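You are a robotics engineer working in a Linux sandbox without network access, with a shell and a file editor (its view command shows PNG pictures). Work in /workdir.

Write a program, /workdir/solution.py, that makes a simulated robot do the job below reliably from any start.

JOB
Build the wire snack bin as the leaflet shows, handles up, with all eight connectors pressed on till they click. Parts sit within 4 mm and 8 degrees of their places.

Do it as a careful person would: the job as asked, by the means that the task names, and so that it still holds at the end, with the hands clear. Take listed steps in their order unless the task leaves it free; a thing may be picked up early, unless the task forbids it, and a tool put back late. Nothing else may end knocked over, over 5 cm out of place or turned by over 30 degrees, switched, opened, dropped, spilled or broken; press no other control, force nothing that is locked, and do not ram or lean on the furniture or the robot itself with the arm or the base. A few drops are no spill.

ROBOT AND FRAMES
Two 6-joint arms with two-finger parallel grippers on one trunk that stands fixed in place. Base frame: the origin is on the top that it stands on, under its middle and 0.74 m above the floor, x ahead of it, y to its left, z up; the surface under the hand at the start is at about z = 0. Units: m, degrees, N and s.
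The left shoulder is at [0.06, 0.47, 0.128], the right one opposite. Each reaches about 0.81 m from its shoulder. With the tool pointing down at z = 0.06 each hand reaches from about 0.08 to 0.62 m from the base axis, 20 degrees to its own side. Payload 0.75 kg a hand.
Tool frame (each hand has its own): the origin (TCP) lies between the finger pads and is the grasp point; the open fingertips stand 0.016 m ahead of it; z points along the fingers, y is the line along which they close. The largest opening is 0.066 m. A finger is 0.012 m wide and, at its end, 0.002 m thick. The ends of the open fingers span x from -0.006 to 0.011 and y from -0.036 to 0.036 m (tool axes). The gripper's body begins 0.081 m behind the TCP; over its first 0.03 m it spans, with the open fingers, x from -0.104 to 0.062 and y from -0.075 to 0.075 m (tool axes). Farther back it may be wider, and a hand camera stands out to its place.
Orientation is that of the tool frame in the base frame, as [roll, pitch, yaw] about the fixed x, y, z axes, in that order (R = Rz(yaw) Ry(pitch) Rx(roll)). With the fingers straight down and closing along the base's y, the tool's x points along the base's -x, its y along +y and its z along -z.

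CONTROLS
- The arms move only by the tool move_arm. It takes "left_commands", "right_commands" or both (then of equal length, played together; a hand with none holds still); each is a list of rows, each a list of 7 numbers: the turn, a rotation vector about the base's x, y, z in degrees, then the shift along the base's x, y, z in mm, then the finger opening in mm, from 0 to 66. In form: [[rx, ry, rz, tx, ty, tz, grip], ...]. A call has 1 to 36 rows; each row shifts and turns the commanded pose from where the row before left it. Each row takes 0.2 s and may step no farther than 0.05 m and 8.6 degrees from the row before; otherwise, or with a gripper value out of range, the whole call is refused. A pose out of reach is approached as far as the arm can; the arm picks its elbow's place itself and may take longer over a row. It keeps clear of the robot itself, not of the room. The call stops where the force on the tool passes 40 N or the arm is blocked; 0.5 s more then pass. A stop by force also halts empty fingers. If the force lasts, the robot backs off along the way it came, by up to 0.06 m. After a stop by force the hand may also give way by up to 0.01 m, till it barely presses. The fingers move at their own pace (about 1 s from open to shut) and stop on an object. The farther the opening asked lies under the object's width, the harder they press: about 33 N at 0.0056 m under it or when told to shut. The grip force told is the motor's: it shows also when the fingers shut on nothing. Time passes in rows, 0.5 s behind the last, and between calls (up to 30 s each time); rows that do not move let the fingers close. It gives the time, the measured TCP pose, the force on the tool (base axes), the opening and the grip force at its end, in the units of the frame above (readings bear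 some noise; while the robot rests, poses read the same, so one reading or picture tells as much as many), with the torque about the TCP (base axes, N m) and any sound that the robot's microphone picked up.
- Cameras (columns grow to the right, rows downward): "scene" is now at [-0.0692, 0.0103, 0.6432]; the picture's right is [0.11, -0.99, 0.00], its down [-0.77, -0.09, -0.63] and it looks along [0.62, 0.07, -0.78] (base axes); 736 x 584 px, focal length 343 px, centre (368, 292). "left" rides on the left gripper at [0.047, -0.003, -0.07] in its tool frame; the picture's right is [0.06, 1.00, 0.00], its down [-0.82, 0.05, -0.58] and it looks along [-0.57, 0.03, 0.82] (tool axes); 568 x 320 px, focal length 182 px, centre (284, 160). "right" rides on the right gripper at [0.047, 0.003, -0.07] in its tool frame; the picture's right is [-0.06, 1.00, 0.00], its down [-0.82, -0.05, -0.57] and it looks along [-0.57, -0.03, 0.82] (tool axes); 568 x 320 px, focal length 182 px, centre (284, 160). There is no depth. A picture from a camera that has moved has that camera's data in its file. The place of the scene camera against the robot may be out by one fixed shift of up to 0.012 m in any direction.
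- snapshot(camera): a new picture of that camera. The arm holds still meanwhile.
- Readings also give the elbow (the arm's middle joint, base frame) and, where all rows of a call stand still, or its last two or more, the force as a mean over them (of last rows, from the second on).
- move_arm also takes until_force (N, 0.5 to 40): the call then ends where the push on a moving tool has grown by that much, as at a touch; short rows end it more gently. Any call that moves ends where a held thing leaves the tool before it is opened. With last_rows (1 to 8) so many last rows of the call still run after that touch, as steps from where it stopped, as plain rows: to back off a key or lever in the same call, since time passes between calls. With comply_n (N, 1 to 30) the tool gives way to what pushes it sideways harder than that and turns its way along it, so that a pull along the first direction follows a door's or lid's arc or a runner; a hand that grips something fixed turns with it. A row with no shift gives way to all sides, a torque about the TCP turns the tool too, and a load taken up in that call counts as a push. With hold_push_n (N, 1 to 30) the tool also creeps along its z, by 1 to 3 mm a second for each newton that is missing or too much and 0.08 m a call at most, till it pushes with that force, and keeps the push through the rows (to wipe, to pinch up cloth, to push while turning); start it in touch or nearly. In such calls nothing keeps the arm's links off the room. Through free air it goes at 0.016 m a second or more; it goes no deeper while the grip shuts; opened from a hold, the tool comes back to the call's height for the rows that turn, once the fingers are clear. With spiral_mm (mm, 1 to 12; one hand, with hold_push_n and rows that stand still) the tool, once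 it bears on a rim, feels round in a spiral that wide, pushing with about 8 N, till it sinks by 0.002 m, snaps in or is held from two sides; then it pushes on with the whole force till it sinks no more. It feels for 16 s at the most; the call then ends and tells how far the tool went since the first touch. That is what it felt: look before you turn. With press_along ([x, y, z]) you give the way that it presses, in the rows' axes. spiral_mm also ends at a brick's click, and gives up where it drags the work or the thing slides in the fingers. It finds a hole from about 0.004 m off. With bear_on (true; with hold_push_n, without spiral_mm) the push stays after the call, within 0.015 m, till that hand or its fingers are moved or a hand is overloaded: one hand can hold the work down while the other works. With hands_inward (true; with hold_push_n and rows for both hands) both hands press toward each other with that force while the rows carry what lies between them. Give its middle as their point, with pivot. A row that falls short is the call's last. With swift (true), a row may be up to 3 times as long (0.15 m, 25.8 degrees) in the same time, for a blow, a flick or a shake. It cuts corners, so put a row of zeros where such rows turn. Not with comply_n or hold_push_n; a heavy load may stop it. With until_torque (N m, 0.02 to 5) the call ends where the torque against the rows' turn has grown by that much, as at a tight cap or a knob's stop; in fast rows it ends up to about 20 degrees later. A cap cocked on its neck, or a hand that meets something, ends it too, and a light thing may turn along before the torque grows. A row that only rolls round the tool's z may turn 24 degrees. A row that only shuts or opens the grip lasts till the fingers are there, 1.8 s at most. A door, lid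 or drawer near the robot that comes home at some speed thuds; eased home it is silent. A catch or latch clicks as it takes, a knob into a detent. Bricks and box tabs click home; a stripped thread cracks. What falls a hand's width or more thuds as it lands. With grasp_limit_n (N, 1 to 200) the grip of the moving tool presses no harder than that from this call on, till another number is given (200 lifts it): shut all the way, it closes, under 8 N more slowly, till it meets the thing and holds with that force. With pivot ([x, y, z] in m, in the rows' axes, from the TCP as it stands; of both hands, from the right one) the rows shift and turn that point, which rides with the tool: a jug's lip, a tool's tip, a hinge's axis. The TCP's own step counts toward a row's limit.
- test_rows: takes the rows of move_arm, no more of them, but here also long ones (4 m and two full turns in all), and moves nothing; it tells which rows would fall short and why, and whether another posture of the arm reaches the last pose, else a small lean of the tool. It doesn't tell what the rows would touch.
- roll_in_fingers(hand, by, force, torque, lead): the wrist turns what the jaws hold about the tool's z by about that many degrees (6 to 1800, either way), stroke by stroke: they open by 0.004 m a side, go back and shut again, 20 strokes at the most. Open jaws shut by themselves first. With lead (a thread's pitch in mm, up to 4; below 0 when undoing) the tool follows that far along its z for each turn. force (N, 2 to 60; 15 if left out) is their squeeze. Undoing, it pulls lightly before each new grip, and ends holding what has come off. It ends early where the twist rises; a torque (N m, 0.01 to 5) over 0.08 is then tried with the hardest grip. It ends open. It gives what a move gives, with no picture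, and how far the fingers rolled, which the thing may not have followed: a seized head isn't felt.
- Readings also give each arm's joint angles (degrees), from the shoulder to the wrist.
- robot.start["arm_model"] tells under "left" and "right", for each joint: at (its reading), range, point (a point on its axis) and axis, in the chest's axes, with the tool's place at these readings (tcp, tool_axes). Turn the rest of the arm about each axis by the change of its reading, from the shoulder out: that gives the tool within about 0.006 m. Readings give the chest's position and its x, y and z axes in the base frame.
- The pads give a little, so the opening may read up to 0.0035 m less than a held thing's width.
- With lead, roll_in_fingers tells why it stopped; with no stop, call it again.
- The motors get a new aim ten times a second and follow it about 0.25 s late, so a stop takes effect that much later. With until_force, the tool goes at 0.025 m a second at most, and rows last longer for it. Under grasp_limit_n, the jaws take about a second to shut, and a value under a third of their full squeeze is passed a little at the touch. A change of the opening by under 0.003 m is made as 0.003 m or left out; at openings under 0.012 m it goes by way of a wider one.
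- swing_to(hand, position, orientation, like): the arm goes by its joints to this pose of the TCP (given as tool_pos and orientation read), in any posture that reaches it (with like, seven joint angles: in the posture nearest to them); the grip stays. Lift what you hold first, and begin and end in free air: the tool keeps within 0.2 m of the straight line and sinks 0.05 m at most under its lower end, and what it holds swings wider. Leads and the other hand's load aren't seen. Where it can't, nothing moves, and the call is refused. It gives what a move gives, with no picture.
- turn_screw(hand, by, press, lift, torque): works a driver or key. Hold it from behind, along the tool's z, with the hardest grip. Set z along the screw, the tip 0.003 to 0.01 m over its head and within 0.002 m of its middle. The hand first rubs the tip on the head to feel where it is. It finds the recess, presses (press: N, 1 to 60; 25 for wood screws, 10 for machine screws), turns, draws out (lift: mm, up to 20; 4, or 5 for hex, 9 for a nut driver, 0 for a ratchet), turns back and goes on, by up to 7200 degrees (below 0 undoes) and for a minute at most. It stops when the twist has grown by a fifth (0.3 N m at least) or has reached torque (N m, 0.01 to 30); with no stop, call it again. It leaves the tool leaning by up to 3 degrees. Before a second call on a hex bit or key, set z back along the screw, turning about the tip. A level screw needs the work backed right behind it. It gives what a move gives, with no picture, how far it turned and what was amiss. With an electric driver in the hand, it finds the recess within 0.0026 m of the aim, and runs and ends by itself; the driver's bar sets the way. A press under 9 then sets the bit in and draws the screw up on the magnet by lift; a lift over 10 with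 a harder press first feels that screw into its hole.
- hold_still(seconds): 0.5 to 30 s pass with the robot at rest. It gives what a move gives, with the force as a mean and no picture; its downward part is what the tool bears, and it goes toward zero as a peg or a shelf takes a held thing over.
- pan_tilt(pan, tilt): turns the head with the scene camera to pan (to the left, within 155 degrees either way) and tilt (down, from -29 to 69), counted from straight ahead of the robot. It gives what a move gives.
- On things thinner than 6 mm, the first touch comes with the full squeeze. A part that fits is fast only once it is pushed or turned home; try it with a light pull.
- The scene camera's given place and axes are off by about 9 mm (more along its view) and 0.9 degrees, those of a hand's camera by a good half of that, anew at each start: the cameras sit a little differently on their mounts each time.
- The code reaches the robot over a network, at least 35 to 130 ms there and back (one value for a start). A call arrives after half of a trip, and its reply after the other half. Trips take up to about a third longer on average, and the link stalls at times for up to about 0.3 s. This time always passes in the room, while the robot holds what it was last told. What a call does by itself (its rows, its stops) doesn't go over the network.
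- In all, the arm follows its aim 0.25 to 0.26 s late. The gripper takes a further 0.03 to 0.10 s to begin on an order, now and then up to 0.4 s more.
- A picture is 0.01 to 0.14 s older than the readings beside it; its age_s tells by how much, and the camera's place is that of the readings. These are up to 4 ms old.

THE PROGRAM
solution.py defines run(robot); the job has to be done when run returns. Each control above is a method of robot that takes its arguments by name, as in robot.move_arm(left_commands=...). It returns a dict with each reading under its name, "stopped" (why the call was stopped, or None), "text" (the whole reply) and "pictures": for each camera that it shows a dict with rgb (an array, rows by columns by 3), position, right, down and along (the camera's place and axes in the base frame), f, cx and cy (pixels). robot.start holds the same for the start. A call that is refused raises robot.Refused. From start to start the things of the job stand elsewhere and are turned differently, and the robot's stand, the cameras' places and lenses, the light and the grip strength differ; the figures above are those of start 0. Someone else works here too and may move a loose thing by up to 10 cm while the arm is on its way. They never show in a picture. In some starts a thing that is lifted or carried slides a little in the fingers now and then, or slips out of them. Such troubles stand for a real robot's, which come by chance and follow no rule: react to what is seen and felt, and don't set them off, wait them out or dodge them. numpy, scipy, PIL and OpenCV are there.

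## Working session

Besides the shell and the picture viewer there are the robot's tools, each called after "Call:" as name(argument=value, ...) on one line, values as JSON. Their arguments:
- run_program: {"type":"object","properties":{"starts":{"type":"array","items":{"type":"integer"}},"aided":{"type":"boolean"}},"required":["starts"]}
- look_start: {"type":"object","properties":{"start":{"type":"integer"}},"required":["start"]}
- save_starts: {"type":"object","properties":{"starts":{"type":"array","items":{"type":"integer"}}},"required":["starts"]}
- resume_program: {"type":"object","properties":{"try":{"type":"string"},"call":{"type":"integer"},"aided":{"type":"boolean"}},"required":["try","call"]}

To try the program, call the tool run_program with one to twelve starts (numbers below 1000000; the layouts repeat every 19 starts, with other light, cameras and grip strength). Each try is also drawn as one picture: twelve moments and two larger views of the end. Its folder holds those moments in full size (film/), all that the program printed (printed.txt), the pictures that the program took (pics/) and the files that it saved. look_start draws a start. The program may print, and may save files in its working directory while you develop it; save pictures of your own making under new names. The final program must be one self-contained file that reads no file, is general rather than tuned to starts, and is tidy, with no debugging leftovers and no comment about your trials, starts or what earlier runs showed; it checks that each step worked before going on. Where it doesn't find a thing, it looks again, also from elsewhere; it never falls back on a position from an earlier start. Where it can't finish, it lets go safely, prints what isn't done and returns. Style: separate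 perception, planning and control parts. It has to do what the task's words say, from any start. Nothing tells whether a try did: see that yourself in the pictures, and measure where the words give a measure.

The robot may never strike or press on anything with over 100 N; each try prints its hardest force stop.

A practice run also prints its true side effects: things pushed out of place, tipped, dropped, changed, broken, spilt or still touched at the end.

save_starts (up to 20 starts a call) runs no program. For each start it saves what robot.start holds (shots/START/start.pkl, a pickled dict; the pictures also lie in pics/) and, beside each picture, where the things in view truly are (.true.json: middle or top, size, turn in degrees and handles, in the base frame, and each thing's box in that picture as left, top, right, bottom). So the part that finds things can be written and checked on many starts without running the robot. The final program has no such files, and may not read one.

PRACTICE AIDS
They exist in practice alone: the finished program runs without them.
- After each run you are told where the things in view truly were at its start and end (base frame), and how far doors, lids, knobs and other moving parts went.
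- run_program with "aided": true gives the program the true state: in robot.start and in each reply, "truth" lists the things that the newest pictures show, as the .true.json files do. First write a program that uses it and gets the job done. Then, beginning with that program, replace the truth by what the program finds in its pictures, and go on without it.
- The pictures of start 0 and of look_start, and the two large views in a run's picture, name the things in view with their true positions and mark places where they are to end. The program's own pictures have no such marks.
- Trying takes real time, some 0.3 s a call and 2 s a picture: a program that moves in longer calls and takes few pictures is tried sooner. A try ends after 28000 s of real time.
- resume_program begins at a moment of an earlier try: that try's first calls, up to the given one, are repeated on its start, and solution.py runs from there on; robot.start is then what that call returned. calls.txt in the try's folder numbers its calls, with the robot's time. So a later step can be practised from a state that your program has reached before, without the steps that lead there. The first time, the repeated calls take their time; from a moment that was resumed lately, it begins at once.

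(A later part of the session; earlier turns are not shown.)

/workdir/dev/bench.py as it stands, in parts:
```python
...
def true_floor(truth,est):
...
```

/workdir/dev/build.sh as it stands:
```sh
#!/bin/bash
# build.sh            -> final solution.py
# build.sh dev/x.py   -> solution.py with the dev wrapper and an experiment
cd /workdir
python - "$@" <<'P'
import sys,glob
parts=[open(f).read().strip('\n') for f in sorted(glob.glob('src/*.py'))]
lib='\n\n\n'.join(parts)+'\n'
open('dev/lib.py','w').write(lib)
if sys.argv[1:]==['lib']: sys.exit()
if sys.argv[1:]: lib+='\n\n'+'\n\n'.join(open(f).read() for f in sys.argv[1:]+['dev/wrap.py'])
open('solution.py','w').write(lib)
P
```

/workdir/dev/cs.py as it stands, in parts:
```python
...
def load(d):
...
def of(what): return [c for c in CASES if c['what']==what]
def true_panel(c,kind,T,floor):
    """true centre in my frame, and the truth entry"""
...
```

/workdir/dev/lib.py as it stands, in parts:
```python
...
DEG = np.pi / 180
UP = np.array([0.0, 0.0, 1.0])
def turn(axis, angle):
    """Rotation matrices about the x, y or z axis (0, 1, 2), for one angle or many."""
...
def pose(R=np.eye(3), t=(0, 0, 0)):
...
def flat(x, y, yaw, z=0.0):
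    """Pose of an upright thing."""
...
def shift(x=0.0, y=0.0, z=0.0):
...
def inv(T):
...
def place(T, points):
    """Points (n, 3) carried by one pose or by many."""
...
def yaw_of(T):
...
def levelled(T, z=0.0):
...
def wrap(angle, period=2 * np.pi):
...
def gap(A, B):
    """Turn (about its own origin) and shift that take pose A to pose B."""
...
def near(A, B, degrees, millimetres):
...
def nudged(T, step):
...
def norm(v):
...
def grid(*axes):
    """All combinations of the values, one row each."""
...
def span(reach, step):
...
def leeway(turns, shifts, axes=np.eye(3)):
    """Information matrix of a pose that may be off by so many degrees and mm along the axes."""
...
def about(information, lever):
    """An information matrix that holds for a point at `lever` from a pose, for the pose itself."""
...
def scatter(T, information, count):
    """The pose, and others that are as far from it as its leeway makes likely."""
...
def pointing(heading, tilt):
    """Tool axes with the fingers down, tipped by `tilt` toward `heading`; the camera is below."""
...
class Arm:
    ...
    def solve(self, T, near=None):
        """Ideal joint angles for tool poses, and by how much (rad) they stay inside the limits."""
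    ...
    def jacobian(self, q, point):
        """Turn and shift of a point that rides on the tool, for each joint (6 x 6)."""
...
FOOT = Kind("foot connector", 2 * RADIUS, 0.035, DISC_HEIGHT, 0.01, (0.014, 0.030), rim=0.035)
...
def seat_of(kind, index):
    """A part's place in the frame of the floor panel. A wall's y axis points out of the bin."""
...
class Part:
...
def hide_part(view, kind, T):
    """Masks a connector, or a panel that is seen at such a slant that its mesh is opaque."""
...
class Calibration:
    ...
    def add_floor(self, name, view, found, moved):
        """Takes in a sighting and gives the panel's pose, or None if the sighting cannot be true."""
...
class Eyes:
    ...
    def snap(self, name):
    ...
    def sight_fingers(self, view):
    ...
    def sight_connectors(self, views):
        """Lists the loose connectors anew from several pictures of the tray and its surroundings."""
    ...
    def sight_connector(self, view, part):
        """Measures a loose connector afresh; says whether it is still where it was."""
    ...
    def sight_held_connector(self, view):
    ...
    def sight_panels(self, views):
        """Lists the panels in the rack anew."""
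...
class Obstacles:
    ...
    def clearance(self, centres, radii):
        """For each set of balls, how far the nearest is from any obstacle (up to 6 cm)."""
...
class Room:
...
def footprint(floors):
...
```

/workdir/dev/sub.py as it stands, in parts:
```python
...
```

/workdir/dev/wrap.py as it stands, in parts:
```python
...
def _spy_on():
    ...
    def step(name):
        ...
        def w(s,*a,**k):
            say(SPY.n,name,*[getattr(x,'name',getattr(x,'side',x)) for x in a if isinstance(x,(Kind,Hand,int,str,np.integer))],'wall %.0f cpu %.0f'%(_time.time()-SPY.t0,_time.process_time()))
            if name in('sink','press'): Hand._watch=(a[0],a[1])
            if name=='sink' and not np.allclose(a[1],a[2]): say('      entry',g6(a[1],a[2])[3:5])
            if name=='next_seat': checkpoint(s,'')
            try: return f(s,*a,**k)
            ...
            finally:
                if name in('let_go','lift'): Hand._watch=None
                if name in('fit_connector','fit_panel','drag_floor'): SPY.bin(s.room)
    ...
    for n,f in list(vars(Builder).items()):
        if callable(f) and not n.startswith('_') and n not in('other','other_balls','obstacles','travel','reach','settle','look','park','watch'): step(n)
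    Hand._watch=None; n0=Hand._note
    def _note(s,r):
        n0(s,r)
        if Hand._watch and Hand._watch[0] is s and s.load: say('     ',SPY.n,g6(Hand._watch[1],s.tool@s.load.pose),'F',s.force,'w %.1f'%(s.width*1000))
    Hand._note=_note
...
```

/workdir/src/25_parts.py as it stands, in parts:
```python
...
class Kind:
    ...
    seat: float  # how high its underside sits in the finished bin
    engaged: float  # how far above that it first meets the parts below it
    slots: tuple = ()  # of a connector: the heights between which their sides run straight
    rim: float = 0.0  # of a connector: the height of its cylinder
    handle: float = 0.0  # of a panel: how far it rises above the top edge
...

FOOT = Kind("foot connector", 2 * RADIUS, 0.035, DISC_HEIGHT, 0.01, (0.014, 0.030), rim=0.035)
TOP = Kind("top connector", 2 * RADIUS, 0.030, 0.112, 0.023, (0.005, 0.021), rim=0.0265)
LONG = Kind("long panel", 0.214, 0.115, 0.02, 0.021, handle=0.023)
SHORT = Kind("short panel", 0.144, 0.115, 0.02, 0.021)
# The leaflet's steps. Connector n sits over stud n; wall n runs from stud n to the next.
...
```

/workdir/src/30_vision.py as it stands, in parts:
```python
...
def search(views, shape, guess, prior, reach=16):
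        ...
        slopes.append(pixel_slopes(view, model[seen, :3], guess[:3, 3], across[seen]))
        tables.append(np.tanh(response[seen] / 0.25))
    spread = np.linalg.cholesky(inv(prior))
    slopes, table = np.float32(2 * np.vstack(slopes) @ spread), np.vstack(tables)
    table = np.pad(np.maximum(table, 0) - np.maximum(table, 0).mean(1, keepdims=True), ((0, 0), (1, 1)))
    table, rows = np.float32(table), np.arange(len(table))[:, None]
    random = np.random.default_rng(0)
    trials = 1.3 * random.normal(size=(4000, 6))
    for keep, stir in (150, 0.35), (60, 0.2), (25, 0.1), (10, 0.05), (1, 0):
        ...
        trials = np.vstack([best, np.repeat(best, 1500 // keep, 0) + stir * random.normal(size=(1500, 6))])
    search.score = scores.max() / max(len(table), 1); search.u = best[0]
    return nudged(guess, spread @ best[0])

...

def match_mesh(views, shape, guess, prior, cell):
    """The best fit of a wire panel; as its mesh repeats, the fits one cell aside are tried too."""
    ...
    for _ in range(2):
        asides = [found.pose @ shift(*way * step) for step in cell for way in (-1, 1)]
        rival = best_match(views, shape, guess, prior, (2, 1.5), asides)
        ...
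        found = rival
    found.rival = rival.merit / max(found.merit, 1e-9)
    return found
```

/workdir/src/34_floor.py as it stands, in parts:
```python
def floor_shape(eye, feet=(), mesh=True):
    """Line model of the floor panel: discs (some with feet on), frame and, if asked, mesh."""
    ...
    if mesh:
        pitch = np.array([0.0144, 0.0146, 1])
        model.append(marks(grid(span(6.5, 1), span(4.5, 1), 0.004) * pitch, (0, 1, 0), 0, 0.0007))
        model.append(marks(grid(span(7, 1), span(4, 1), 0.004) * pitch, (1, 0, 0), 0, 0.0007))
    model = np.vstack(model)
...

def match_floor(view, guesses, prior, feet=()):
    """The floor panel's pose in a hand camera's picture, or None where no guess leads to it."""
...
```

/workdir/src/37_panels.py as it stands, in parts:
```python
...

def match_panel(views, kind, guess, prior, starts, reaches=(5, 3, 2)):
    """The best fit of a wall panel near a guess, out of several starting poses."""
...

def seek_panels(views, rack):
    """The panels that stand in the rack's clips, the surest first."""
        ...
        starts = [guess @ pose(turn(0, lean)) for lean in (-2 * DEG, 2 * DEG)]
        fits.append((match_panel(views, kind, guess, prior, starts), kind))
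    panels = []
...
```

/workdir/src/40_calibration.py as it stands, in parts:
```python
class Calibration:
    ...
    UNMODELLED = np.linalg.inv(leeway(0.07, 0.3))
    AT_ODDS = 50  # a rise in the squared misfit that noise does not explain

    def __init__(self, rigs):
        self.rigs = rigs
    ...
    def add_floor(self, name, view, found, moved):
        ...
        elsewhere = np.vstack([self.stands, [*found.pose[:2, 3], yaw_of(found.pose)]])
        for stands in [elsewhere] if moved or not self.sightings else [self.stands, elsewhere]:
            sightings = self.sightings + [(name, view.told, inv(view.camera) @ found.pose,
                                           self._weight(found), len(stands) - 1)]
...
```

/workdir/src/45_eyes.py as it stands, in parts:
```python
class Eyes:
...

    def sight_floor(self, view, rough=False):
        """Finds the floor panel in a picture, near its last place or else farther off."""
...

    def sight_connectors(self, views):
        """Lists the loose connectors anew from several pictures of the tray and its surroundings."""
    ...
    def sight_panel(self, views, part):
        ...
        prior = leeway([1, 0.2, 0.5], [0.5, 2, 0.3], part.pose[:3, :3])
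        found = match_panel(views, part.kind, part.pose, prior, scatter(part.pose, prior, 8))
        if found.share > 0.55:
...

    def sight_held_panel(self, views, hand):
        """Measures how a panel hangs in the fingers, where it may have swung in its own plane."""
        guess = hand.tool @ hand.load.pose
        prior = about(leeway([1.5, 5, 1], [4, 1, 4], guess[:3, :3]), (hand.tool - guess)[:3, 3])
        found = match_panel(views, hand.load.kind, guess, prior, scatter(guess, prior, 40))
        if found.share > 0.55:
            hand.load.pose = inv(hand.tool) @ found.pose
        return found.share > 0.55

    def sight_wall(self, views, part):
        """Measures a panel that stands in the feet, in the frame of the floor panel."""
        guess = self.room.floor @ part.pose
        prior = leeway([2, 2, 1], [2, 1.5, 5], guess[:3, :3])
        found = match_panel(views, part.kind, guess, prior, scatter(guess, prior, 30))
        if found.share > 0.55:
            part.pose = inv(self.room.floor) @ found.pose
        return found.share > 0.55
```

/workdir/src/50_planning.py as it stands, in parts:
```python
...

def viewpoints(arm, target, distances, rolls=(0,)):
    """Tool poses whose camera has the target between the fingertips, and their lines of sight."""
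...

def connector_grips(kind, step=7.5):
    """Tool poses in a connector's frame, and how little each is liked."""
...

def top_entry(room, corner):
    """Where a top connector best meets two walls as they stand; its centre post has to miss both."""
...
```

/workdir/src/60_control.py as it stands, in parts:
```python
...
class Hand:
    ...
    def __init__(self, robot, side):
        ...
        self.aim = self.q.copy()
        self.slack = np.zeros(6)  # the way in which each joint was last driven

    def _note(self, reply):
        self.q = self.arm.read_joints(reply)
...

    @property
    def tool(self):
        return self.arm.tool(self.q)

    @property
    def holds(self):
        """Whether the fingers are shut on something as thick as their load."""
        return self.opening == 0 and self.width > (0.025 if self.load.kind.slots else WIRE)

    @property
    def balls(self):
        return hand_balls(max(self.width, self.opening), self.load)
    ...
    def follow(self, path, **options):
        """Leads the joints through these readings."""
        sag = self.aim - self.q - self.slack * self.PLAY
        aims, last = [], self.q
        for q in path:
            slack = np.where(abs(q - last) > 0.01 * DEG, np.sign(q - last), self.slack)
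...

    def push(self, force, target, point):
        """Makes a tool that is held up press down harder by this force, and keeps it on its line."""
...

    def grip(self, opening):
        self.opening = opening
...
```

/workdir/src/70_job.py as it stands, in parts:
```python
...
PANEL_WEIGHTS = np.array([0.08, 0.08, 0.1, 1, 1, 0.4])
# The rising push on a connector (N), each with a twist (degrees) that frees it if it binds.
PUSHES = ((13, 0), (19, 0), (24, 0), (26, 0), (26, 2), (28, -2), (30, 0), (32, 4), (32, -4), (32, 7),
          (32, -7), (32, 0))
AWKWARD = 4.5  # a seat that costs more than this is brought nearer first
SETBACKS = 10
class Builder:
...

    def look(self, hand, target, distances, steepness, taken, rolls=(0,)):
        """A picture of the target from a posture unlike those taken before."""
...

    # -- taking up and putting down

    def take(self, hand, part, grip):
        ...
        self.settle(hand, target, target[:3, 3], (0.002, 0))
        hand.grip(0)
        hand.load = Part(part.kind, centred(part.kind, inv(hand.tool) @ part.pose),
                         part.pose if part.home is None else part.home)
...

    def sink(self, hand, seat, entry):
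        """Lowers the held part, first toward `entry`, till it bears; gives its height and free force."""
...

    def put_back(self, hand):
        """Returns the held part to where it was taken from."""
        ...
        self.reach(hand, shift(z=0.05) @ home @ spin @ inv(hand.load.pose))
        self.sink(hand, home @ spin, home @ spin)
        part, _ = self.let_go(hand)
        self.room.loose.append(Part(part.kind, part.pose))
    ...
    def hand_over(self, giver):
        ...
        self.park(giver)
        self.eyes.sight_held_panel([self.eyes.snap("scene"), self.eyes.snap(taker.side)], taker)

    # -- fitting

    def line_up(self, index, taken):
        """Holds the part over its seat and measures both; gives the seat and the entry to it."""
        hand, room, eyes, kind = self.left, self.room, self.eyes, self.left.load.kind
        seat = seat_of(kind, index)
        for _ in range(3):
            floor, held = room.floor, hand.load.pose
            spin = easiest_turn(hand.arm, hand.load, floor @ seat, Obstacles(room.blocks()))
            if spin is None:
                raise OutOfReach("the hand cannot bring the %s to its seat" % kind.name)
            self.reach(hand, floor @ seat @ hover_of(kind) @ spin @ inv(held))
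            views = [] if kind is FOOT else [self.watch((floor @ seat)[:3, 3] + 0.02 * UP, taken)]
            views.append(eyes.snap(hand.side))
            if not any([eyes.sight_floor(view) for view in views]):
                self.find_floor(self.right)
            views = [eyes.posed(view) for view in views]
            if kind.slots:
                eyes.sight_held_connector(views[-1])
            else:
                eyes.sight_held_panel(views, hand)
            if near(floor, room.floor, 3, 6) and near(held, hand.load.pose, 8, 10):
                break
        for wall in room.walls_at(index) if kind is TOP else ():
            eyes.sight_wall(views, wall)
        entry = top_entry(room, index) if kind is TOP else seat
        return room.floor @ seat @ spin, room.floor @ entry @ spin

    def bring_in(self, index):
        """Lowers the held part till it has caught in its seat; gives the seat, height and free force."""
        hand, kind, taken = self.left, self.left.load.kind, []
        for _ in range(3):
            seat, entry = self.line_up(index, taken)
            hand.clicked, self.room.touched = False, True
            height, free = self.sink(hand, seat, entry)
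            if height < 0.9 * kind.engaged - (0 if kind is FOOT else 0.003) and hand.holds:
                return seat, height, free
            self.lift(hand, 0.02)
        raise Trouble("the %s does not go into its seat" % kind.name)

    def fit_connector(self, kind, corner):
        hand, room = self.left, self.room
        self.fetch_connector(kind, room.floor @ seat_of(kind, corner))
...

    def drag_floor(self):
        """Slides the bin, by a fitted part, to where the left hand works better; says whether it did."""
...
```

```bash
cd /workdir && python - <<'P'
import sys; sys.path.insert(0,'dev')
from sub import *
sub('src/30_vision.py',("    search.score = scores.max() / max(len(table), 1); search.u = best[0]\n",""),("    found.rival = rival.merit / max(found.merit, 1e-9)\n",""),
('''        tables.append(np.tanh(response[seen] / 0.25))
''','''        tables.append(np.tanh(np.maximum(response[seen], 0) / 0.25))
'''),('''    table = np.pad(np.maximum(table, 0) - np.maximum(table, 0).mean(1, keepdims=True), ((0, 0), (1, 1)))
    table, rows = np.float32(table), np.arange(len(table))[:, None]
    random = np.random.default_rng(0)
''','''    table = np.pad(np.float32(table - table.mean(1, keepdims=True)), ((0, 0), (1, 1)))
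    rows, random = np.arange(len(table))[:, None], np.random.default_rng(0)
'''),('''def match_mesh(views, shape, guess, prior, cell):''','''def match_mesh(views, shape, guess, prior, cell):'''),
("found.pose @ shift(*way * step) for step in cell for way in (-1, 1)]","found.pose @ pose(t=way * step) for step in cell for way in (-1, 1)]"))
between('src/34_floor.py','def match_floor(',None,'''def match_floor(view, guess, prior, feet):
    """The fit of the whole floor panel near a guess, and that of its outline alone."""
    found = match_mesh([view], partial(floor_shape, feet=feet), guess, prior, np.diag(FLOOR_PITCH)[:2])
    return found, match([view], partial(floor_shape, feet=feet, mesh=False), guess, prior, (1.5,),
                        found.pose)
''')
sub('src/34_floor.py',('def floor_shape(','FLOOR_PITCH = np.array([0.0144, 0.0146, 1])  # of its mesh\n\n\ndef floor_shape('),
("        pitch = np.array([0.0144, 0.0146, 1])\n",""),("0.004) * pitch, (0, 1, 0)","0.004) * FLOOR_PITCH, (0, 1, 0)"),("0.004) * pitch, (1, 0, 0)","0.004) * FLOOR_PITCH, (1, 0, 0)"))
between('src/37_panels.py','def match_panel(','def seek_panels','''def match_panel(views, kind, guess, prior):
    """The pose of a wall panel whose face at least one of the pictures shows, or None."""
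    found = match_mesh(views, partial(panel_shape, kind), guess, prior, 0.014 * np.eye(3)[::2])
    return found.pose if found.share > 0.55 and found.count > 110 else None


def match_racked(views, kind, guess, prior, starts):
    """The best fit of a panel in the rack, where its neighbours' mesh shows through its own."""
    frame = best_match(views, partial(panel_shape, kind, mesh=False), guess, prior, (5, 3, 2), starts)
    found = match(views, partial(panel_shape, kind), guess, prior, (2, 1.5), frame.pose)
    found.share = frame.share
    return found


''')
sub('src/37_panels.py',("fits.append((match_panel(","fits.append((match_racked("))
between('src/45_eyes.py','    def sight_floor(','    def sight_connectors','''    def past_parts(self, view, skip=None):
        """A copy of a picture in which the held and the built parts, all but one, are masked."""
        room, view = self.room, copy(view)
        for hand in self.hands.values():
            if hand.load and hand.load is not skip:
                hide_part(view, hand.load.kind, hand.tool @ hand.load.pose)
        for part in room.built.values():
            if part is not skip and (skip or part.kind is not FOOT):
                hide_part(view, part.kind, room.floor @ part.pose)
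        return view

    def sight_floor(self, whole, rough=False):
        """Finds the floor panel in a picture, near its last place or else farther off."""
        room, feet, view = self.room, self.room.fitted(FOOT), self.past_parts(whole)
        fits = [] if rough else [match_floor(view, room.floor, self.FINE, feet)]
        if rough or fits[0][1].share < 0.75:
            guesses = (seek_floor(view, (0.52, 0.05), 0.25, span(88, 4) * DEG) if view.name == "scene"
                       else seek_floor(view, room.floor[:2, 3], 0.13,
                                       yaw_of(room.floor) + span(45, 3) * DEG))
            for guess in guesses[:2]:
                near_it = match([view], partial(floor_shape, feet=feet, mesh=False), guess,
                                self.ROUGH if rough else self.FINE, (12, 8, 5, 3, 2))
                fits.append(match_floor(view, self._like_before(near_it.pose), self.FINE, feet))
        found, outline = max(fits, key=lambda fit: fit[0].merit * fit[1].share)
        usual = not rough and found is fits[0][0]
        if found.share < 0.55 or outline.share < (0.58 if usual else 0.7) or outline.count < (28 if usual else 50):
            return False
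        floor = self.calibration.add_floor(view.name, view, found, room.touched)
        if floor is None:
            return False
        room.floor, room.touched = floor, False
        self.posed(whole)
        return True

''')
between('src/45_eyes.py','    def sight_held_panel(',None,'''    def sight_held_panel(self, views, hand):
        """Measures how a panel hangs in the fingers, where it may have swung in its own plane."""
        guess = hand.tool @ hand.load.pose
        prior = about(leeway([1.5, 5, 1], [4, 1, 4], guess[:3, :3]), (hand.tool - guess)[:3, 3])
        found = match_panel([self.past_parts(view, hand.load) for view in views], hand.load.kind,
                            guess, prior)
        if found is not None:
            hand.load.pose = inv(hand.tool) @ found
        return found is not None

    def sight_wall(self, views, part):
        """Measures a panel that stands in the feet, in the frame of the floor panel."""
        guess = self.room.floor @ part.pose
        prior = leeway([2, 2, 1], [2.5, 1.5, 4], guess[:3, :3])
        found = match_panel([self.past_parts(view, part) for view in views], part.kind, guess, prior)
        if found is not None:
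            part.pose = inv(self.room.floor) @ found
        return found is not None
''')
sub('src/45_eyes.py',("found = match_panel(views, part.kind, part.pose, prior, scatter(part.pose, prior, 8))","found = match_racked(views, part.kind, part.pose, prior, scatter(part.pose, prior, 8))"))
P
dev/build.sh lib; cat > dev/t_floor.py <<'P'
from cs import *
from types import SimpleNamespace as NS
rng=np.random.default_rng(1); t0=time.time(); R=[]
def eyes_for(c,d):
    E=Eyes.__new__(Eyes); E.room=Room(); E.room.floor=d['floor']
    for n,k in c['built']: E.room.built[KINDS[n],k]=Part(KINDS[n],seat_of(KINDS[n],k))
    E.hands={s:NS(tool=d['tool'][s],load=l and Part(KINDS[l[0].split()[0]],l[1])) for s,l in d['load'].items()}
    E.calibration=NS(add_floor=lambda n,v,f,m:f.pose); E.posed=lambda v:v
    return E
if __name__=='__main__':
  for i,c in enumerate(of('sight_floor')):
    if c['n']>{'011_start0':170,'011_start4':390,'011_start10':320,'010_start1':370}.get(c['run'],640): continue
    v=load(c['V'][0]); d=v.info; F=true_floor(c['truth'],d['floor']) if d['floor'] is not None else None
    if F is None or norm(gap(F,d['floor'])[3:])>.012: continue
    o=[]
    for off in (np.r_[0,0,rng.normal()*1.2*DEG,rng.normal(size=2)*.004,0],np.r_[0,0,9*DEG,.05,.035,0]):
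        E=eyes_for(c,d); E.room.floor=nudged(d['floor'],off); ok=E.sight_floor(v); o.append(norm(gap(d['floor'],E.room.floor)[3:])*1000 if ok else -1)
    R.append(o)
    if o[0]<0 or max(o)>2: print(i,c['run'][4:],c['n'],v.name,len(c['built']),c['cur'],np.round(o,1))
  R=np.array(R); print(time.time()-t0,len(R),(R<0).sum(0))
P
cd dev; python t_floor.py 2>&1 | cut -c1-170 | tail -40
```

```text
20 start1 148 left 0 ('foot', 0) [-1 -1]
24 start1 292 right 0 ('1', 6) [-1 -1]
48 start0 74 left 1 None [-1 -1]
54 start0 162 left 2 ('foot', 2) [-1 -1]
93 start2 51 left 0 ('foot', 1) [-1 -1]
98 start2 128 left 2 ('foot', 3) [-1.   0.1]
99 start2 154 left 3 ('foot', 0) [-1 -1]
102 start2 203 left 4 ('long', 0) [-1 -1]
104 start2 231 left 4 ('long', 0) [-1 -1]
110 start2 261 left 4 ('long', 0) [-1 -1]
125 start2 502 right 7 ('short', 3) [1.3 2.3]
131 start2 573 right 7 ('short', 3) [1.2 3.1]
188 start4 144 left 3 ('foot', 3) [-1 -1]
195 start4 243 left 5 ('long', 2) [-1 -1]
265 start10 83 left 1 None [-1 -1]
267 start10 106 left 1 ('foot', 0) [-1 -1]
269 start10 178 left 3 ('foot', 1) [-1 -1]
276 start10 313 left 5 None [-1 -1]
278 start10 317 left 5 None [-1 -1]
279 start10 319 left 5 None [-1 -1]
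344 start15 86 left 1 None [-1 -1]
348 start15 178 left 3 ('foot', 3) [-1 -1]
367 start15 440 left 6 ('short', 1) [-1 -1]
373 start15 545 left 8 ('top', 0) [ 5.1 -1. ]
376 start15 559 left 8 ('top', 0) [-1 -1]
381 start15 623 left 10 ('top', 2) [-1 -1]
96.08631730079651 229 [23 79]
```

```bash
cd /workdir && python - <<'P'
import sys; sys.path.insert(0,'dev')
from sub import *
sub('src/40_calibration.py',("""        for stands in [elsewhere] if moved or not self.sightings else [self.stands, elsewhere]:
""","""        options = [self.stands, elsewhere] if found.count > self.TELLING else [self.stands]
        for stands in [elsewhere] if moved or not self.sightings else options:
"""),("    AT_ODDS = 50  # a rise in the squared misfit that noise does not explain\n","    AT_ODDS = 50  # a rise in the squared misfit that noise does not explain\n    TELLING = 120  # marks that a sighting needs to prove that the panel has moved\n"))
P
dev/build.sh lib; cat > dev/t_wall.py <<'P'
from t_floor import *
for i,c in enumerate(of('sight_wall')):
    V=[load(d) for d in c['V']]; d=V[-1].info; E=eyes_for(c,d)
    if c['cur'][0]=='top': walls=E.room.walls_at(c['cur'][1]) if len(c['built'])>7 else []
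    else: k=KINDS[c['cur'][0]]; walls=[Part(k,seat_of(k,c['cur'][1]))]
    for w in walls:
        p0=w.pose.copy(); ok=E.sight_wall(V,w); T=d['floor']@w.pose; ctr,t=true_panel(c,w.kind,T,d['floor'])
        print(i,c['run'][4:],c['n'],'+'.join(v.name[0] for v in V),c['cur'],w.kind.name[0],ok,g6(p0,w.pose).round(1),*([] if ctr is None else ['err',(((T@shift(z=(w.kind.height+w.kind.handle)/2))[:3,3]-ctr)@T[:3,:3]*1000).round(1),'t',t['tilt']]))
P
cd dev; python t_wall.py 2>&1 | cut -c1-170 | tail -40
```

```text
Traceback (most recent call last):
  File "/workdir/dev/t_wall.py", line 5, in <module>
    else: k=KINDS[c['cur'][0]]; walls=[Part(k,seat_of(k,c['cur'][1]))]
            ~~~~~^^^^^^^^^^^^^
KeyError: '0'
```

```bash
cd /workdir/dev && sed -i "s/    V=\[load(d) for d in c\['V'\]\]; d=V\[-1\].info; E=/    if c['run'].startswith('010'): continue\n&/" t_wall.py && python t_wall.py 2>&1 | cut -c1-170 | tail -40
```

```text
4 start2 221 r+l ('long', 0) l True [ 2.1 -0.1 -0.1 -0.   0.1  0.3] err [0.5 0.3 0.2] t 2
5 start2 282 r+l ('long', 0) l True [-2.2 -5.2 -1.8  2.7 -3.4  8.5] err [-2.3  2.8 -2.6] t 6
6 start2 284 r ('long', 0) l False [0. 0. 0. 0. 0. 0.] err [  1.6   3.4 -11. ] t 6
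7 start2 314 r+l ('long', 0) l False [0. 0. 0. 0. 0. 0.] err [-0.3 -0.4  0. ] t 0
8 start2 356 r+l ('long', 2) l True [-0.5  0.   0.3  1.3 -0.5  1.3] err [-0.4  0.4  1.3] t 1
9 start2 402 r+l ('short', 1) s True [-0.3  0.4  0.2 -0.1  1.1  0.4] err [ 0.2  0.2 -0.1] t 0
10 start4 215 r+l ('long', 0) l True [-1.1 -0.   0.1  0.8  0.6  1.1] err [-0.3 -0.1  0.1] t 2
11 start4 259 r+l ('long', 2) l True [-0.8  0.3 -0.1 -0.9 -0.5  0.7] err [-1.4  0.6  0.7] t 1
12 start4 325 r+l ('short', 1) s True [ 0.2  2.2  0.1 -0.4 -1.   0.8] err [-0.8  0.1  0.3] t 2
13 start4 362 r+l ('short', 1) s True [ 0.   0.8  0.   0.1 -0.9  0.7] err [-0.7 -0.   0.2] t 1
14 start10 247 r+l ('long', 2) l True [ 0.9 -0.3 -0.2  0.4 -0.8  0.2] err [ 0.7 -0.  -0.8] t 1
15 start10 289 r+l ('long', 0) l False [0. 0. 0. 0. 0. 0.]
16 start10 291 r ('long', 0) l False [0. 0. 0. 0. 0. 0.]
17 start15 268 r+l ('long', 0) l True [  0.9   5.9   0.2 -10.9  -0.7  10.8] err [ 0.5  0.3 -0.5] t 6
18 start15 292 r+l ('long', 0) l True [ 2.   0.1 -0.1  0.8  1.1  0. ] err [ 0.7  0.7 -0. ] t 2
19 start15 318 r+l ('long', 0) l True [-0.   0.3 -0.1  0.4 -0.7  0.5] err [0.5 0.3 0.5] t 0
20 start15 361 r+l ('long', 2) l True [-1.6  0.   0.6  4.2 -0.7  0.3] err [-4.2  0.9  0.3] t 2
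21 start15 385 r+l ('long', 2) l True [-1.   5.5 -0.2 -6.2  0.2 10.5] err [-0.4  0.6  0.2] t 6
22 start15 410 r+l ('long', 2) l True [-0.7 -0.3 -0.1  0.8 -0.1 -0.6] err [-0.4  0.2 -0.6] t 0
23 start15 457 r+l ('short', 1) s False [0. 0. 0. 0. 0. 0.] err [-0.9  1.  -0.5] t 0
24 start15 482 r+l ('short', 1) s False [0. 0. 0. 0. 0. 0.] err [-1.9  1.  -0.5] t 1
25 start15 484 r ('short', 1) s False [0. 0. 0. 0. 0. 0.] err [-1.9  1.  -0.5] t 1
26 start15 532 r+l ('short', 3) s True [-0.9  1.  -0.2 -4.4 -2.5  1.7] err [ 2.8 -2.4  1.1] t 0
27 start15 547 r+l ('top', 0) l True [ 0.4  0.2  0.  -1.5  0.3  0.1] err [-0.  -0.2  0.1] t 1
27 start15 547 r+l ('top', 0) s True [-0.1 -1.  -0.1 -0.3 -0.2 -0.1] err [-0.7 -0.3 -0.6] t 1
28 start15 547 r+l ('top', 0) l True [ 0.4  0.2  0.  -1.5  0.3  0.1] err [-0.  -0.2  0.1] t 1
28 start15 547 r+l ('top', 0) s True [-0.1 -1.  -0.1 -0.3 -0.2 -0.1] err [-0.7 -0.3 -0.6] t 1
29 start15 561 r+l ('top', 0) l True [ 0.7  0.2 -0.2 -1.2  0.1  0.1] err [ 0.1 -0.8  0.1] t 1
29 start15 561 r+l ('top', 0) s True [-0.1 -1.2 -0.2 -0.2 -1.5  0.3] err [ 0.5 -0.5 -0.2] t 1
30 start15 561 r+l ('top', 0) l True [ 0.7  0.2 -0.2 -1.2  0.1  0.1] err [ 0.1 -0.8  0.1] t 1
30 start15 561 r+l ('top', 0) s True [-0.1 -1.2 -0.2 -0.2 -1.5  0.3] err [ 0.5 -0.5 -0.2] t 1
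31 start15 592 r+l ('top', 1) s False [0. 0. 0. 0. 0. 0.] err [-0.4  1.  -0.5] t 0
31 start15 592 r+l ('top', 1) l True [ 0.6  0.1  0.  -0.2  0.3 -0.2] err [-0.3  0.6 -0.2] t 1
32 start15 592 r+l ('top', 1) s False [0. 0. 0. 0. 0. 0.] err [-0.4  1.  -0.5] t 0
32 start15 592 r+l ('top', 1) l True [ 0.6  0.1  0.  -0.2  0.3 -0.2] err [-0.3  0.6 -0.2] t 1
```

```bash
cd /workdir && python - <<'P'
import sys; sys.path.insert(0,'dev')
from sub import *
between('src/60_control.py','    def push(self','    def grip(','''    def tare(self):
        """Notes, in free air, how far the joints sag and what force is read."""
        self.free_sag, self.free_force = self.sag, self.force[2]

    def push(self, force, target, point):
        """Presses down with this force at a point of the tool, and turns the tool toward a pose."""
        slope = self.arm.jacobian(self.q, point)
        step = (np.linalg.solve(slope, self.miss(target, point) * [0.6, 0.6, 1, 0, 0, 0])
                - force * slope[5] / self.STIFFNESS)
        self.slack = np.sign(step)
        return self.send([self.q + step + self.free_sag + self.slack * self.PLAY])

    def relax(self):
        """Takes the strain off the joints, so that the tool stays put when it comes free."""
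        self.slack = np.zeros(6)
        self.send([self.q + self.free_sag])

''')
sub('src/60_control.py',("        sag = self.aim - self.q - self.slack * self.PLAY\n        aims, last = [], self.q\n","        aims, last, sag = [], self.q, self.sag\n"),
('''    @property
    def holds(self):''','''    @property
    def sag(self):
        return self.aim - self.q - self.slack * self.PLAY

    @property
    def borne(self):
        """The upward force on the tool since it was last tared."""
        return self.force[2] - self.free_force

    @property
    def holds(self):'''),
("last driven\n","last driven\n        self.tare()\n"))
between('src/50_planning.py','def viewpoints(','def connector_grips','''def viewpoints(arm, target, distances, rolls):
    """Tool poses whose camera has the target just past the fingertips, and their lines of sight."""
    heading, tilt, roll, distance = grid(bearing(arm, target) + span(90, 15) * DEG,
                                         np.arange(-20, 71, 10) * DEG, rolls, distances).T
    R = pointing(heading, tilt) @ turn(2, roll)
    mount = arm.mount()
    sights = distance[:, None] * (R @ mount[:3, :3] @ np.array([0, -0.29, 0.957]))
    return pose(R, target - sights - R @ mount[:3, 3]), sights


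@dataclass
class Wish:
    """From where a picture is best taken."""
    distances: tuple
    steepness: tuple  # least and most degrees below the level
    rolls: tuple = (0,)
    face: np.ndarray = None  # the normal of a panel that should be seen squarely


def fresh_view(arm, target, wish, hand, obstacles, taken):
    """A posture for a picture of the target that differs from the postures already taken."""
    farthest = max(wish.distances)
    poses, sights = viewpoints(arm, target, [*wish.distances, *farthest + np.array([0.05, 0.1, 0.18])],
                               wish.rolls)
    down = np.arcsin(-sights[:, 2] / norm(sights)) / DEG
    poses, sights, down = (values[down > 15] for values in (poses, sights, down))
    q, cost = strain(arm, poses, hand, obstacles, 0.04, 0.06)
    cost += (0.2 * (abs(q[:, 3]) + abs(q[:, 5])) - 2 * np.sin(down * DEG)
             + 50 * np.maximum(norm(sights) - farthest, 0) + 0.3 * abs(down - down.clip(*wish.steepness)))
    if wish.face is not None:
        cost -= 12 * np.minimum(abs(sights @ wish.face) / norm(sights), 0.65)
    if taken:
        weights = [3, 2, 2, 1, 1, 0.5]
        cost -= 3 * np.minimum(cdist(q * weights, np.array(taken) * weights).min(1), 1.5)
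    return q[cost.argmin()] if np.isfinite(cost).any() else None


''')
between('src/70_job.py','# The rising push','AWKWARD =','''# Pushes on a connector (N), each with a twist (degrees) that frees it if it binds: in the grip,
# which slides under a harder push, with the fingertips, and in the grip once more.
GRIPPED_PUSHES = (13, 0), (18, 0), (22, 0), (22, 2), (22, -2), (22, 0)
TAMPING_PUSHES = (16, 0), (23, 0), (28, 0), (32, 0), (35, 0)
FREEING_PUSHES = (12, 4), (20, 4), (12, -4), (20, -4), (12, 8), (20, 8), (12, -8), (20, -8), (20, 0)
FINGERTIP = np.array([0.006, 0, 0.016])
''')
between('src/70_job.py','    def look(self','    # -- taking up','''    def look(self, hand, target, wish, taken):
        """A picture of the target from a posture unlike those taken before."""
        if not hand.load:
            hand.opening = WIDEST
        q = fresh_view(hand.arm, target, wish, hand.balls, self.obstacles(hand), taken)
        if q is None:
            raise Trouble("no place to look from")
        taken.append(q)
        self.travel(hand, q, 0.04)
        return self.eyes.snap(hand.side)

    def calibrate(self, hand):
        taken, good = [], 0
        for _ in range(12):
            wish = Wish((0.2, 0.26, 0.32), (38, 90), (0, -70 * DEG, 70 * DEG) if good > 1 else (0,))
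            view = self.look(hand, self.room.floor[:3, 3], wish, taken)
            self.eyes.sight_fingers(view)
            good += self.eyes.sight_floor(view, rough=good < 3)
            if good == 6:
                return
        if good < 4:
            raise Trouble("the %s camera does not make out the floor panel" % hand.side)

    def find_floor(self, hand):
        taken, wish = [], Wish((0.2, 0.26, 0.32), (40, 90))
        for _ in range(5):
            if self.eyes.sight_floor(self.look(hand, self.room.floor[:3, 3], wish, taken)):
                return
        raise Trouble("the floor panel is not to be seen")

    def find_connectors(self):
        room, views, taken, wish = self.room, [], [], Wish((0.22, 0.28), (40, 62))
        for x, y in (0.03, 0), (-0.14, 0), (-0.05, 0), (-0.1, -0.1), (-0.1, 0.1), (0.05, 0):
            views.append(self.look(self.left, room.tray[:3, 3] + [x, y, 0], wish, taken))
            if len(views) > 2:
                self.eyes.sight_connectors(views)
                if not room.missing(FOOT) + room.missing(TOP):
                    return

    def find_panels(self):
        room, views, taken, wish = self.room, [], [], Wish((0.2, 0.26), (25, 70))
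        room.rack_known = False
        for _ in range(5):
            views.append(self.look(self.right, room.rack[:3, 3] + 0.07 * UP, wish, taken))
            if len(views) > 1:
                self.eyes.sight_panels(views)
                if not room.missing(LONG) + room.missing(SHORT):
                    break
        room.rack_known = True

    def watch(self, kind, seat, taken):
        """A picture of a seat from the right hand."""
        wish = Wish((0.2, 0.25, 0.3, 0.36), (28, 60), face=None if kind.slots else seat[:3, 1])
        return self.look(self.right, np.r_[seat[:2, 3], 0.02 if kind is FOOT else 0.075], wish, taken)

    def view_bin(self, *views):
        """These pictures, between one from the head and one from the left hand; all locate the bin."""
        views = [self.eyes.snap("scene"), *views, self.eyes.snap("left")]
        if not any([self.eyes.sight_floor(view) for view in views]):
            self.find_floor(self.right)
        return [self.eyes.posed(view) for view in views]

''')
between('src/70_job.py','    def sink(self','    def put_back','''    def sink(self, hand, kind, grip, seat, entry, engaged):
        """Lowers the hand, first toward `entry`, till it bears; gives its height over the seat."""
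        goal, weights = entry, FINE_WEIGHTS if kind.slots else PANEL_WEIGHTS
        hand.glide(shift(z=engaged + 0.011) @ goal @ grip)
        self.settle(hand, goal @ grip, goal[:3, 3], engaged + np.array([0.008, 0.004]), weights)
        hand.tare()
        waits = 4
        for _ in range(24):
            height = (hand.tool @ inv(grip))[2, 3] - seat[2, 3]
            if hand.borne > (7 if height > 0.004 else 3.5) or height < -0.006:
                break
            goal = entry if height > engaged - 0.007 else seat
            wait = (waits > 0 and height > engaged - 0.002
                    and norm((weights * hand.miss(goal @ grip, goal[:3, 3]))[:5]) > 0.0015)
            waits -= wait
            self.settle(hand, goal @ grip, goal[:3, 3], [height - (0.0005 if wait else 0.004)], weights)
        return height

    def lower(self, hand, seat, entry):
        load = hand.load
        return self.sink(hand, load.kind, inv(load.pose), seat, entry, load.kind.engaged)

    def press(self, hand, grip, seat, pushes):
        """Raises a straight push on a connector till it clicks or the pushes run out, and eases off."""
        for force, spin in pushes:
            if not hand.push(force, seat @ flat(0, 0, spin * DEG) @ grip, seat[:3, 3]) or hand.clicked:
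                break
        if hand.clicked:
            hand.push(14, seat @ grip, seat[:3, 3])
        hand.relax()

    def tamp(self, kind, grip, seat):
        """Presses on a connector with the fingertips, and goes back to where the hand waited."""
        hand, waiting = self.left, self.left.tool
        touch = pose(grip[:3, :3], kind.height * UP - grip[:3, :3] @ FINGERTIP)
        hand.opening = RADIUS
        self.sink(hand, kind, touch, seat, seat, 0.008)
        self.press(hand, touch, seat, TAMPING_PUSHES)
        hand.glide(shift(z=0.02) @ hand.tool)
        hand.opening = kind.opening
        hand.glide(waiting)

''')
sub('src/70_job.py',("        self.sink(hand, home @ spin, home @ spin)\n","        self.lower(hand, home @ spin, home @ spin)\n        hand.relax()\n"),
("        hand.grip(0)\n","        hand.tare()\n        hand.grip(0)\n"),
("""        self.eyes.sight_held_panel([self.eyes.snap("scene"), self.eyes.snap(taker.side)], taker)\n""",""))
between('src/70_job.py','    def line_up(','    def drag_floor','''    def line_up(self, index, taken):
        """Holds the part over its seat and measures both; gives the seat and the entry to it."""
        hand, room, eyes, kind = self.left, self.room, self.eyes, self.left.load.kind
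        seat = seat_of(kind, index)
        for _ in range(3):
            floor, held = room.floor, hand.load.pose
            spin = easiest_turn(hand.arm, hand.load, floor @ seat, Obstacles(room.blocks()))
            if spin is None:
                raise OutOfReach("the hand cannot bring the %s to its seat" % kind.name)
            self.reach(hand, floor @ seat @ hover_of(kind) @ spin @ inv(held))
            views = self.view_bin() if kind is FOOT else self.view_bin(self.watch(kind, floor @ seat, taken))
            if kind.slots:
                eyes.sight_held_connector(views[-1])
            elif not eyes.sight_held_panel(views, hand):
                continue
            if near(floor, room.floor, 3, 6) and near(held, hand.load.pose, 8, 10):
                break
        for wall in room.walls_at(index) if kind is TOP else ():
            eyes.sight_wall(views, wall)
        entry = top_entry(room, index) if kind is TOP else seat
        return room.floor @ seat @ spin, room.floor @ entry @ spin

    def bring_in(self, index):
        """Lowers the held part till it has caught in its seat, and gives that seat."""
        hand, kind, taken = self.left, self.left.load.kind, []
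        for _ in range(4):
            seat, entry = self.line_up(index, taken)
            hand.clicked, self.room.touched = False, True
            height = self.lower(hand, seat, entry)
            if height < kind.caught and hand.holds:
                return seat
            hand.relax()
            self.lift(hand, kind.engaged + 0.014 - height)
        raise Trouble("the %s does not go into its seat" % kind.name)

    def fit_connector(self, kind, corner):
        hand, room = self.left, self.room
        self.fetch_connector(kind, room.floor @ seat_of(kind, corner))
        seat = self.bring_in(corner)
        for tries_left in 2, 1, 0:
            self.press(hand, inv(hand.load.pose), seat, FREEING_PUSHES if tries_left < 2 else GRIPPED_PUSHES)
            part, grip = self.let_go(hand)
            if not hand.clicked:
                self.tamp(kind, grip, levelled(part.pose, seat[2, 3]))
            if hand.clicked or not tries_left:
                break
            self.eyes.sight_connector(self.eyes.snap(hand.side), part)
            self.take(hand, part, grip)
        if not hand.clicked:
            self.doubts.append("a %s did not click" % kind.name)
        room.built[kind, corner] = Part(kind, seat_of(kind, corner))

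    def check_wall(self, kind, index):
        """Measures a wall that was just let go of."""
        wall, taken = Part(kind, seat_of(kind, index)), [self.right.q]
        view = self.eyes.snap("right")
        for _ in range(3):
            if self.eyes.sight_wall(self.view_bin(view), wall):
                return wall
            view = self.watch(kind, self.room.floor @ wall.pose, taken)
        raise Trouble("the %s does not stand in the feet" % kind.name)

    def fit_panel(self, kind, index):
        hand, room = self.left, self.room
        self.fetch_panel(kind, room.floor @ seat_of(kind, index))
        for _ in range(3):
            seat = self.bring_in(index)
            hand.relax()
            part, grip = self.let_go(hand)
            spin = inv(room.floor @ seat_of(kind, index)) @ seat
            wall = self.check_wall(kind, index)
            if stands_in_feet(wall):
                room.built[kind, index] = wall
                if abs(wall.pose[2, 1]) > 2 * DEG:
                    self.straighten(kind, index, spin @ grip)
                return
            part.pose = room.floor @ wall.pose @ spin
            self.take(hand, part, grip)
            self.lift(hand, 0.04)
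        raise Trouble("the %s does not go into both feet" % kind.name)

    def straighten(self, kind, index, grip):
        """Pinches a leaning wall where it would be if it stood upright."""
        hand, wall = self.left, self.room.built[kind, index]
        wall.pose = seat_of(kind, index)
        self.take(hand, Part(kind, self.room.floor @ wall.pose), grip)
        hand.load.home = None
        self.let_go(hand)

''')
sub('src/25_parts.py',("    engaged: float  # how far above that it first meets the parts below it\n","    engaged: float  # how far above that it first meets the parts below it\n    caught: float  # and how far at the most when it rests on them after it has gone in\n"),
("DISC_HEIGHT, 0.01, (0.014","DISC_HEIGHT, 0.01, 0.009, (0.014"),("0.112, 0.023, (","0.112, 0.023, 0.0177, ("),("0.02, 0.021, handle","0.02, 0.021, 0.0045, handle"),("0.115, 0.02, 0.021)","0.115, 0.02, 0.021, 0.0045)"))
sub('src/50_planning.py',("def top_entry(","""def stands_in_feet(wall):
    \"\"\"Whether both lower corners of a wall are down in the slots.\"\"\"
    corners = place(wall.pose, grid([-0.5, 0.5], 0, 0) * wall.kind.length)
    return corners[:, 2].max() < wall.kind.seat + 0.007


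def top_entry("""))
sub('dev/wrap.py',("            if name in('sink','press'): Hand._watch=(a[0],a[1])\n            if name=='sink' and not np.allclose(a[1],a[2]): say('      entry',g6(a[1],a[2])[3:5])\n",
"            if name=='sink': Hand._watch=(a[0],a[3],inv(a[2]))\n            if name=='press': Hand._watch=(a[0],a[2],inv(a[1]))\n            if name=='sink' and not np.allclose(a[3],a[4]): say('      entry',g6(a[3],a[4])[3:5])\n"),
("if name in('let_go','lift'): Hand._watch=None","if name in('let_go','lift','tamp'): Hand._watch=None"),
("Hand._watch[0] is s and s.load: say('     ',SPY.n,g6(Hand._watch[1],s.tool@s.load.pose)","Hand._watch[0] is s: say('     ',SPY.n,g6(Hand._watch[1],s.tool@Hand._watch[2])"),
("'look','park','watch')","'look','park','watch','lower','view_bin')"))
P
dev/build.sh lib; grep -v '^      [0-9]' runs/011_start4/trace.txt | grep -v sight_floor | sed -n '/^362 next/,$p' | head -20 | cut -c1-170; ls runs/011_start4/*.pkl | head -20
```

```text
362 next_seat wall 811 cpu 30
checkpoint  362
363 fit_panel short panel 3 wall 815 cpu 30
363 fetch_panel short panel wall 815 cpu 30
   TROUBLE in fetch_panel no grips suit the short panel
   TROUBLE in fit_panel no grips suit the short panel
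   BIN [0.7 0.4 2.8] f[-110 76 24 y-1 t0] f[-111 -74 24 y1 t1] f[109 -76 24 y0 t0] f[110 74 25 y-2 t0] l[0 -76 89 y-1 t0] l[1 77 90 y0 t2] s[-109 -0 78 y0 t1]
364 clear_hands wall 817 cpu 30
364 take_stock wall 817 cpu 30
364 look_over_table wall 817 cpu 30
   365 sight_fixtures scene#73 True
365 find_panels wall 818 cpu 30
   369 sight_panels None
370 find_connectors wall 829 cpu 31
   376 sight_connectors None
376 find_floor left wall 838 cpu 32
382 next_seat wall 851 cpu 33
checkpoint  382
382 drag_floor wall 851 cpu 33
   BIN [0.7 0.4 3.2] f[-110 76 24 y-1 t0] f[-111 -74 24 y1 t1] f[109 -76 24 y0 t0] f[110 74 25 y-2 t0] l[0 -76 89 y-1 t0] l[1 77 90 y0 t2] s[-109 -0 78 y0 t1]
runs/011_start4/ck_109.pkl
runs/011_start4/ck_134.pkl
runs/011_start4/ck_169.pkl
runs/011_start4/ck_215.pkl
runs/011_start4/ck_259.pkl
runs/011_start4/ck_362.pkl
runs/011_start4/ck_382.pkl
runs/011_start4/ck_401.pkl
runs/011_start4/ck_42.pkl
runs/011_start4/ck_422.pkl
runs/011_start4/ck_443.pkl
runs/011_start4/ck_464.pkl
runs/011_start4/ck_481.pkl
runs/011_start4/ck_502.pkl
runs/011_start4/ck_519.pkl
runs/011_start4/ck_540.pkl
runs/011_start4/ck_71.pkl
runs/011_start4/log.pkl
runs/011_start4/start.pkl
```

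```bash
cd /workdir/dev && cat > /tmp/p.py <<'P'
import sys; sys.path.insert(0,'/workdir/dev')
from util import *
b=pickle.load(open('/workdir/runs/011_start4/ck_382.pkl','rb')); R=b.room; A=b.left.arm
print('floor',R.floor[:2,3],yaw_of(R.floor)/DEG,'leaflet',R.leaflet[:2,3],yaw_of(R.leaflet)/DEG,'tray',R.tray[:2,3],yaw_of(R.tray)/DEG,'rack',R.rack[:2,3])
print([(p.kind.name[0],p.pose[:2,3]) for p in R.loose]); print(R.bare_seats()[0][1],fitting_costs(A,R.floor[None],R,R.bare_seats())[:,0], site_cost(A,R.floor[None],R))
d0=lib.drag_grip
def dg(arm,way,room,other):
    r=d0(arm,way,room,other); print('  try',g6(way[0],way[-1])[2:5].round(0),fitting_costs(A,way[-1:],R,R.bare_seats())[:,0],r is not None); return r
lib.drag_grip=dg
p=lib.plan_drag(A,R,b.other_balls(b.left)); print(p and p[0].kind.name)
print('clear now',Obstacles(R.around_bin(),table=False).clearance(*footprint(R.floor[None])))
P
python /tmp/p.py | head -40; cp /workdir/runs/011_start4/film/11* /tmp/a.png
```

```text
floor [0.49 0.07] 2.312018935954188 leaflet [ 0.26 -0.07] 2.3555997868885985 tray [0.57 0.29] -0.3260791076754528 rack [ 0.55 -0.3 ]
[('s', array([ 0.54, -0.23])), ('t', array([0.38, 0.34])), ('t', array([0.46, 0.36])), ('t', array([0.47, 0.25])), ('t', array([0.53, 0.37]))]
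3 [1.79 1.1  0.7  0.7  2.33] [5.45]
  try [ 90. -36. -36.] [0.   0.7  1.26 2.33 0.7 ] False
  try [ 90. -27. -36.] [0.   0.7  1.5  2.53 0.7 ] False
  try [ 82. -27. -36.] [0.   0.7  1.1  2.39 0.7 ] False
  try [ 82. -18. -36.] [0.   0.7  1.1  2.68 0.7 ] False
  try [ 90. -36. -45.] [0.   0.7  1.77 2.59 0.7 ] False
  try [ 90.   0. -45.] [0.   0.7  1.55 3.1  0.71] False
  try [ 75.   0. -54.] [0.03 0.7  1.16 3.09 1.5 ] False
  try [ 82.  -9. -54.] [0.   0.7  1.5  3.23 1.1 ] False
  try [ 82.   0. -45.] [0.   0.7  1.5  3.25 1.1 ] False
  try [ 75.   9. -45.] [0.03 0.7  1.11 3.06 1.5 ] False
  try [ 98. -18. -45.] [0.   0.7  2.73 3.01 0.7 ] False
  try [ 68.   0. -45.] [0.03 0.7  1.05 2.87 1.8 ] False
  try [ 68.   0. -54.] [0.03 0.7  1.1  2.98 1.9 ] False
  try [ 75.   0. -45.] [0.   0.7  1.1  3.13 1.5 ] False
  try [ 75.  -9. -54.] [0.   0.7  1.1  3.16 1.36] False
  try [ 68.   9. -45.] [0.03 0.7  1.1  2.96 1.9 ] False
None
clear now [0.01]
```

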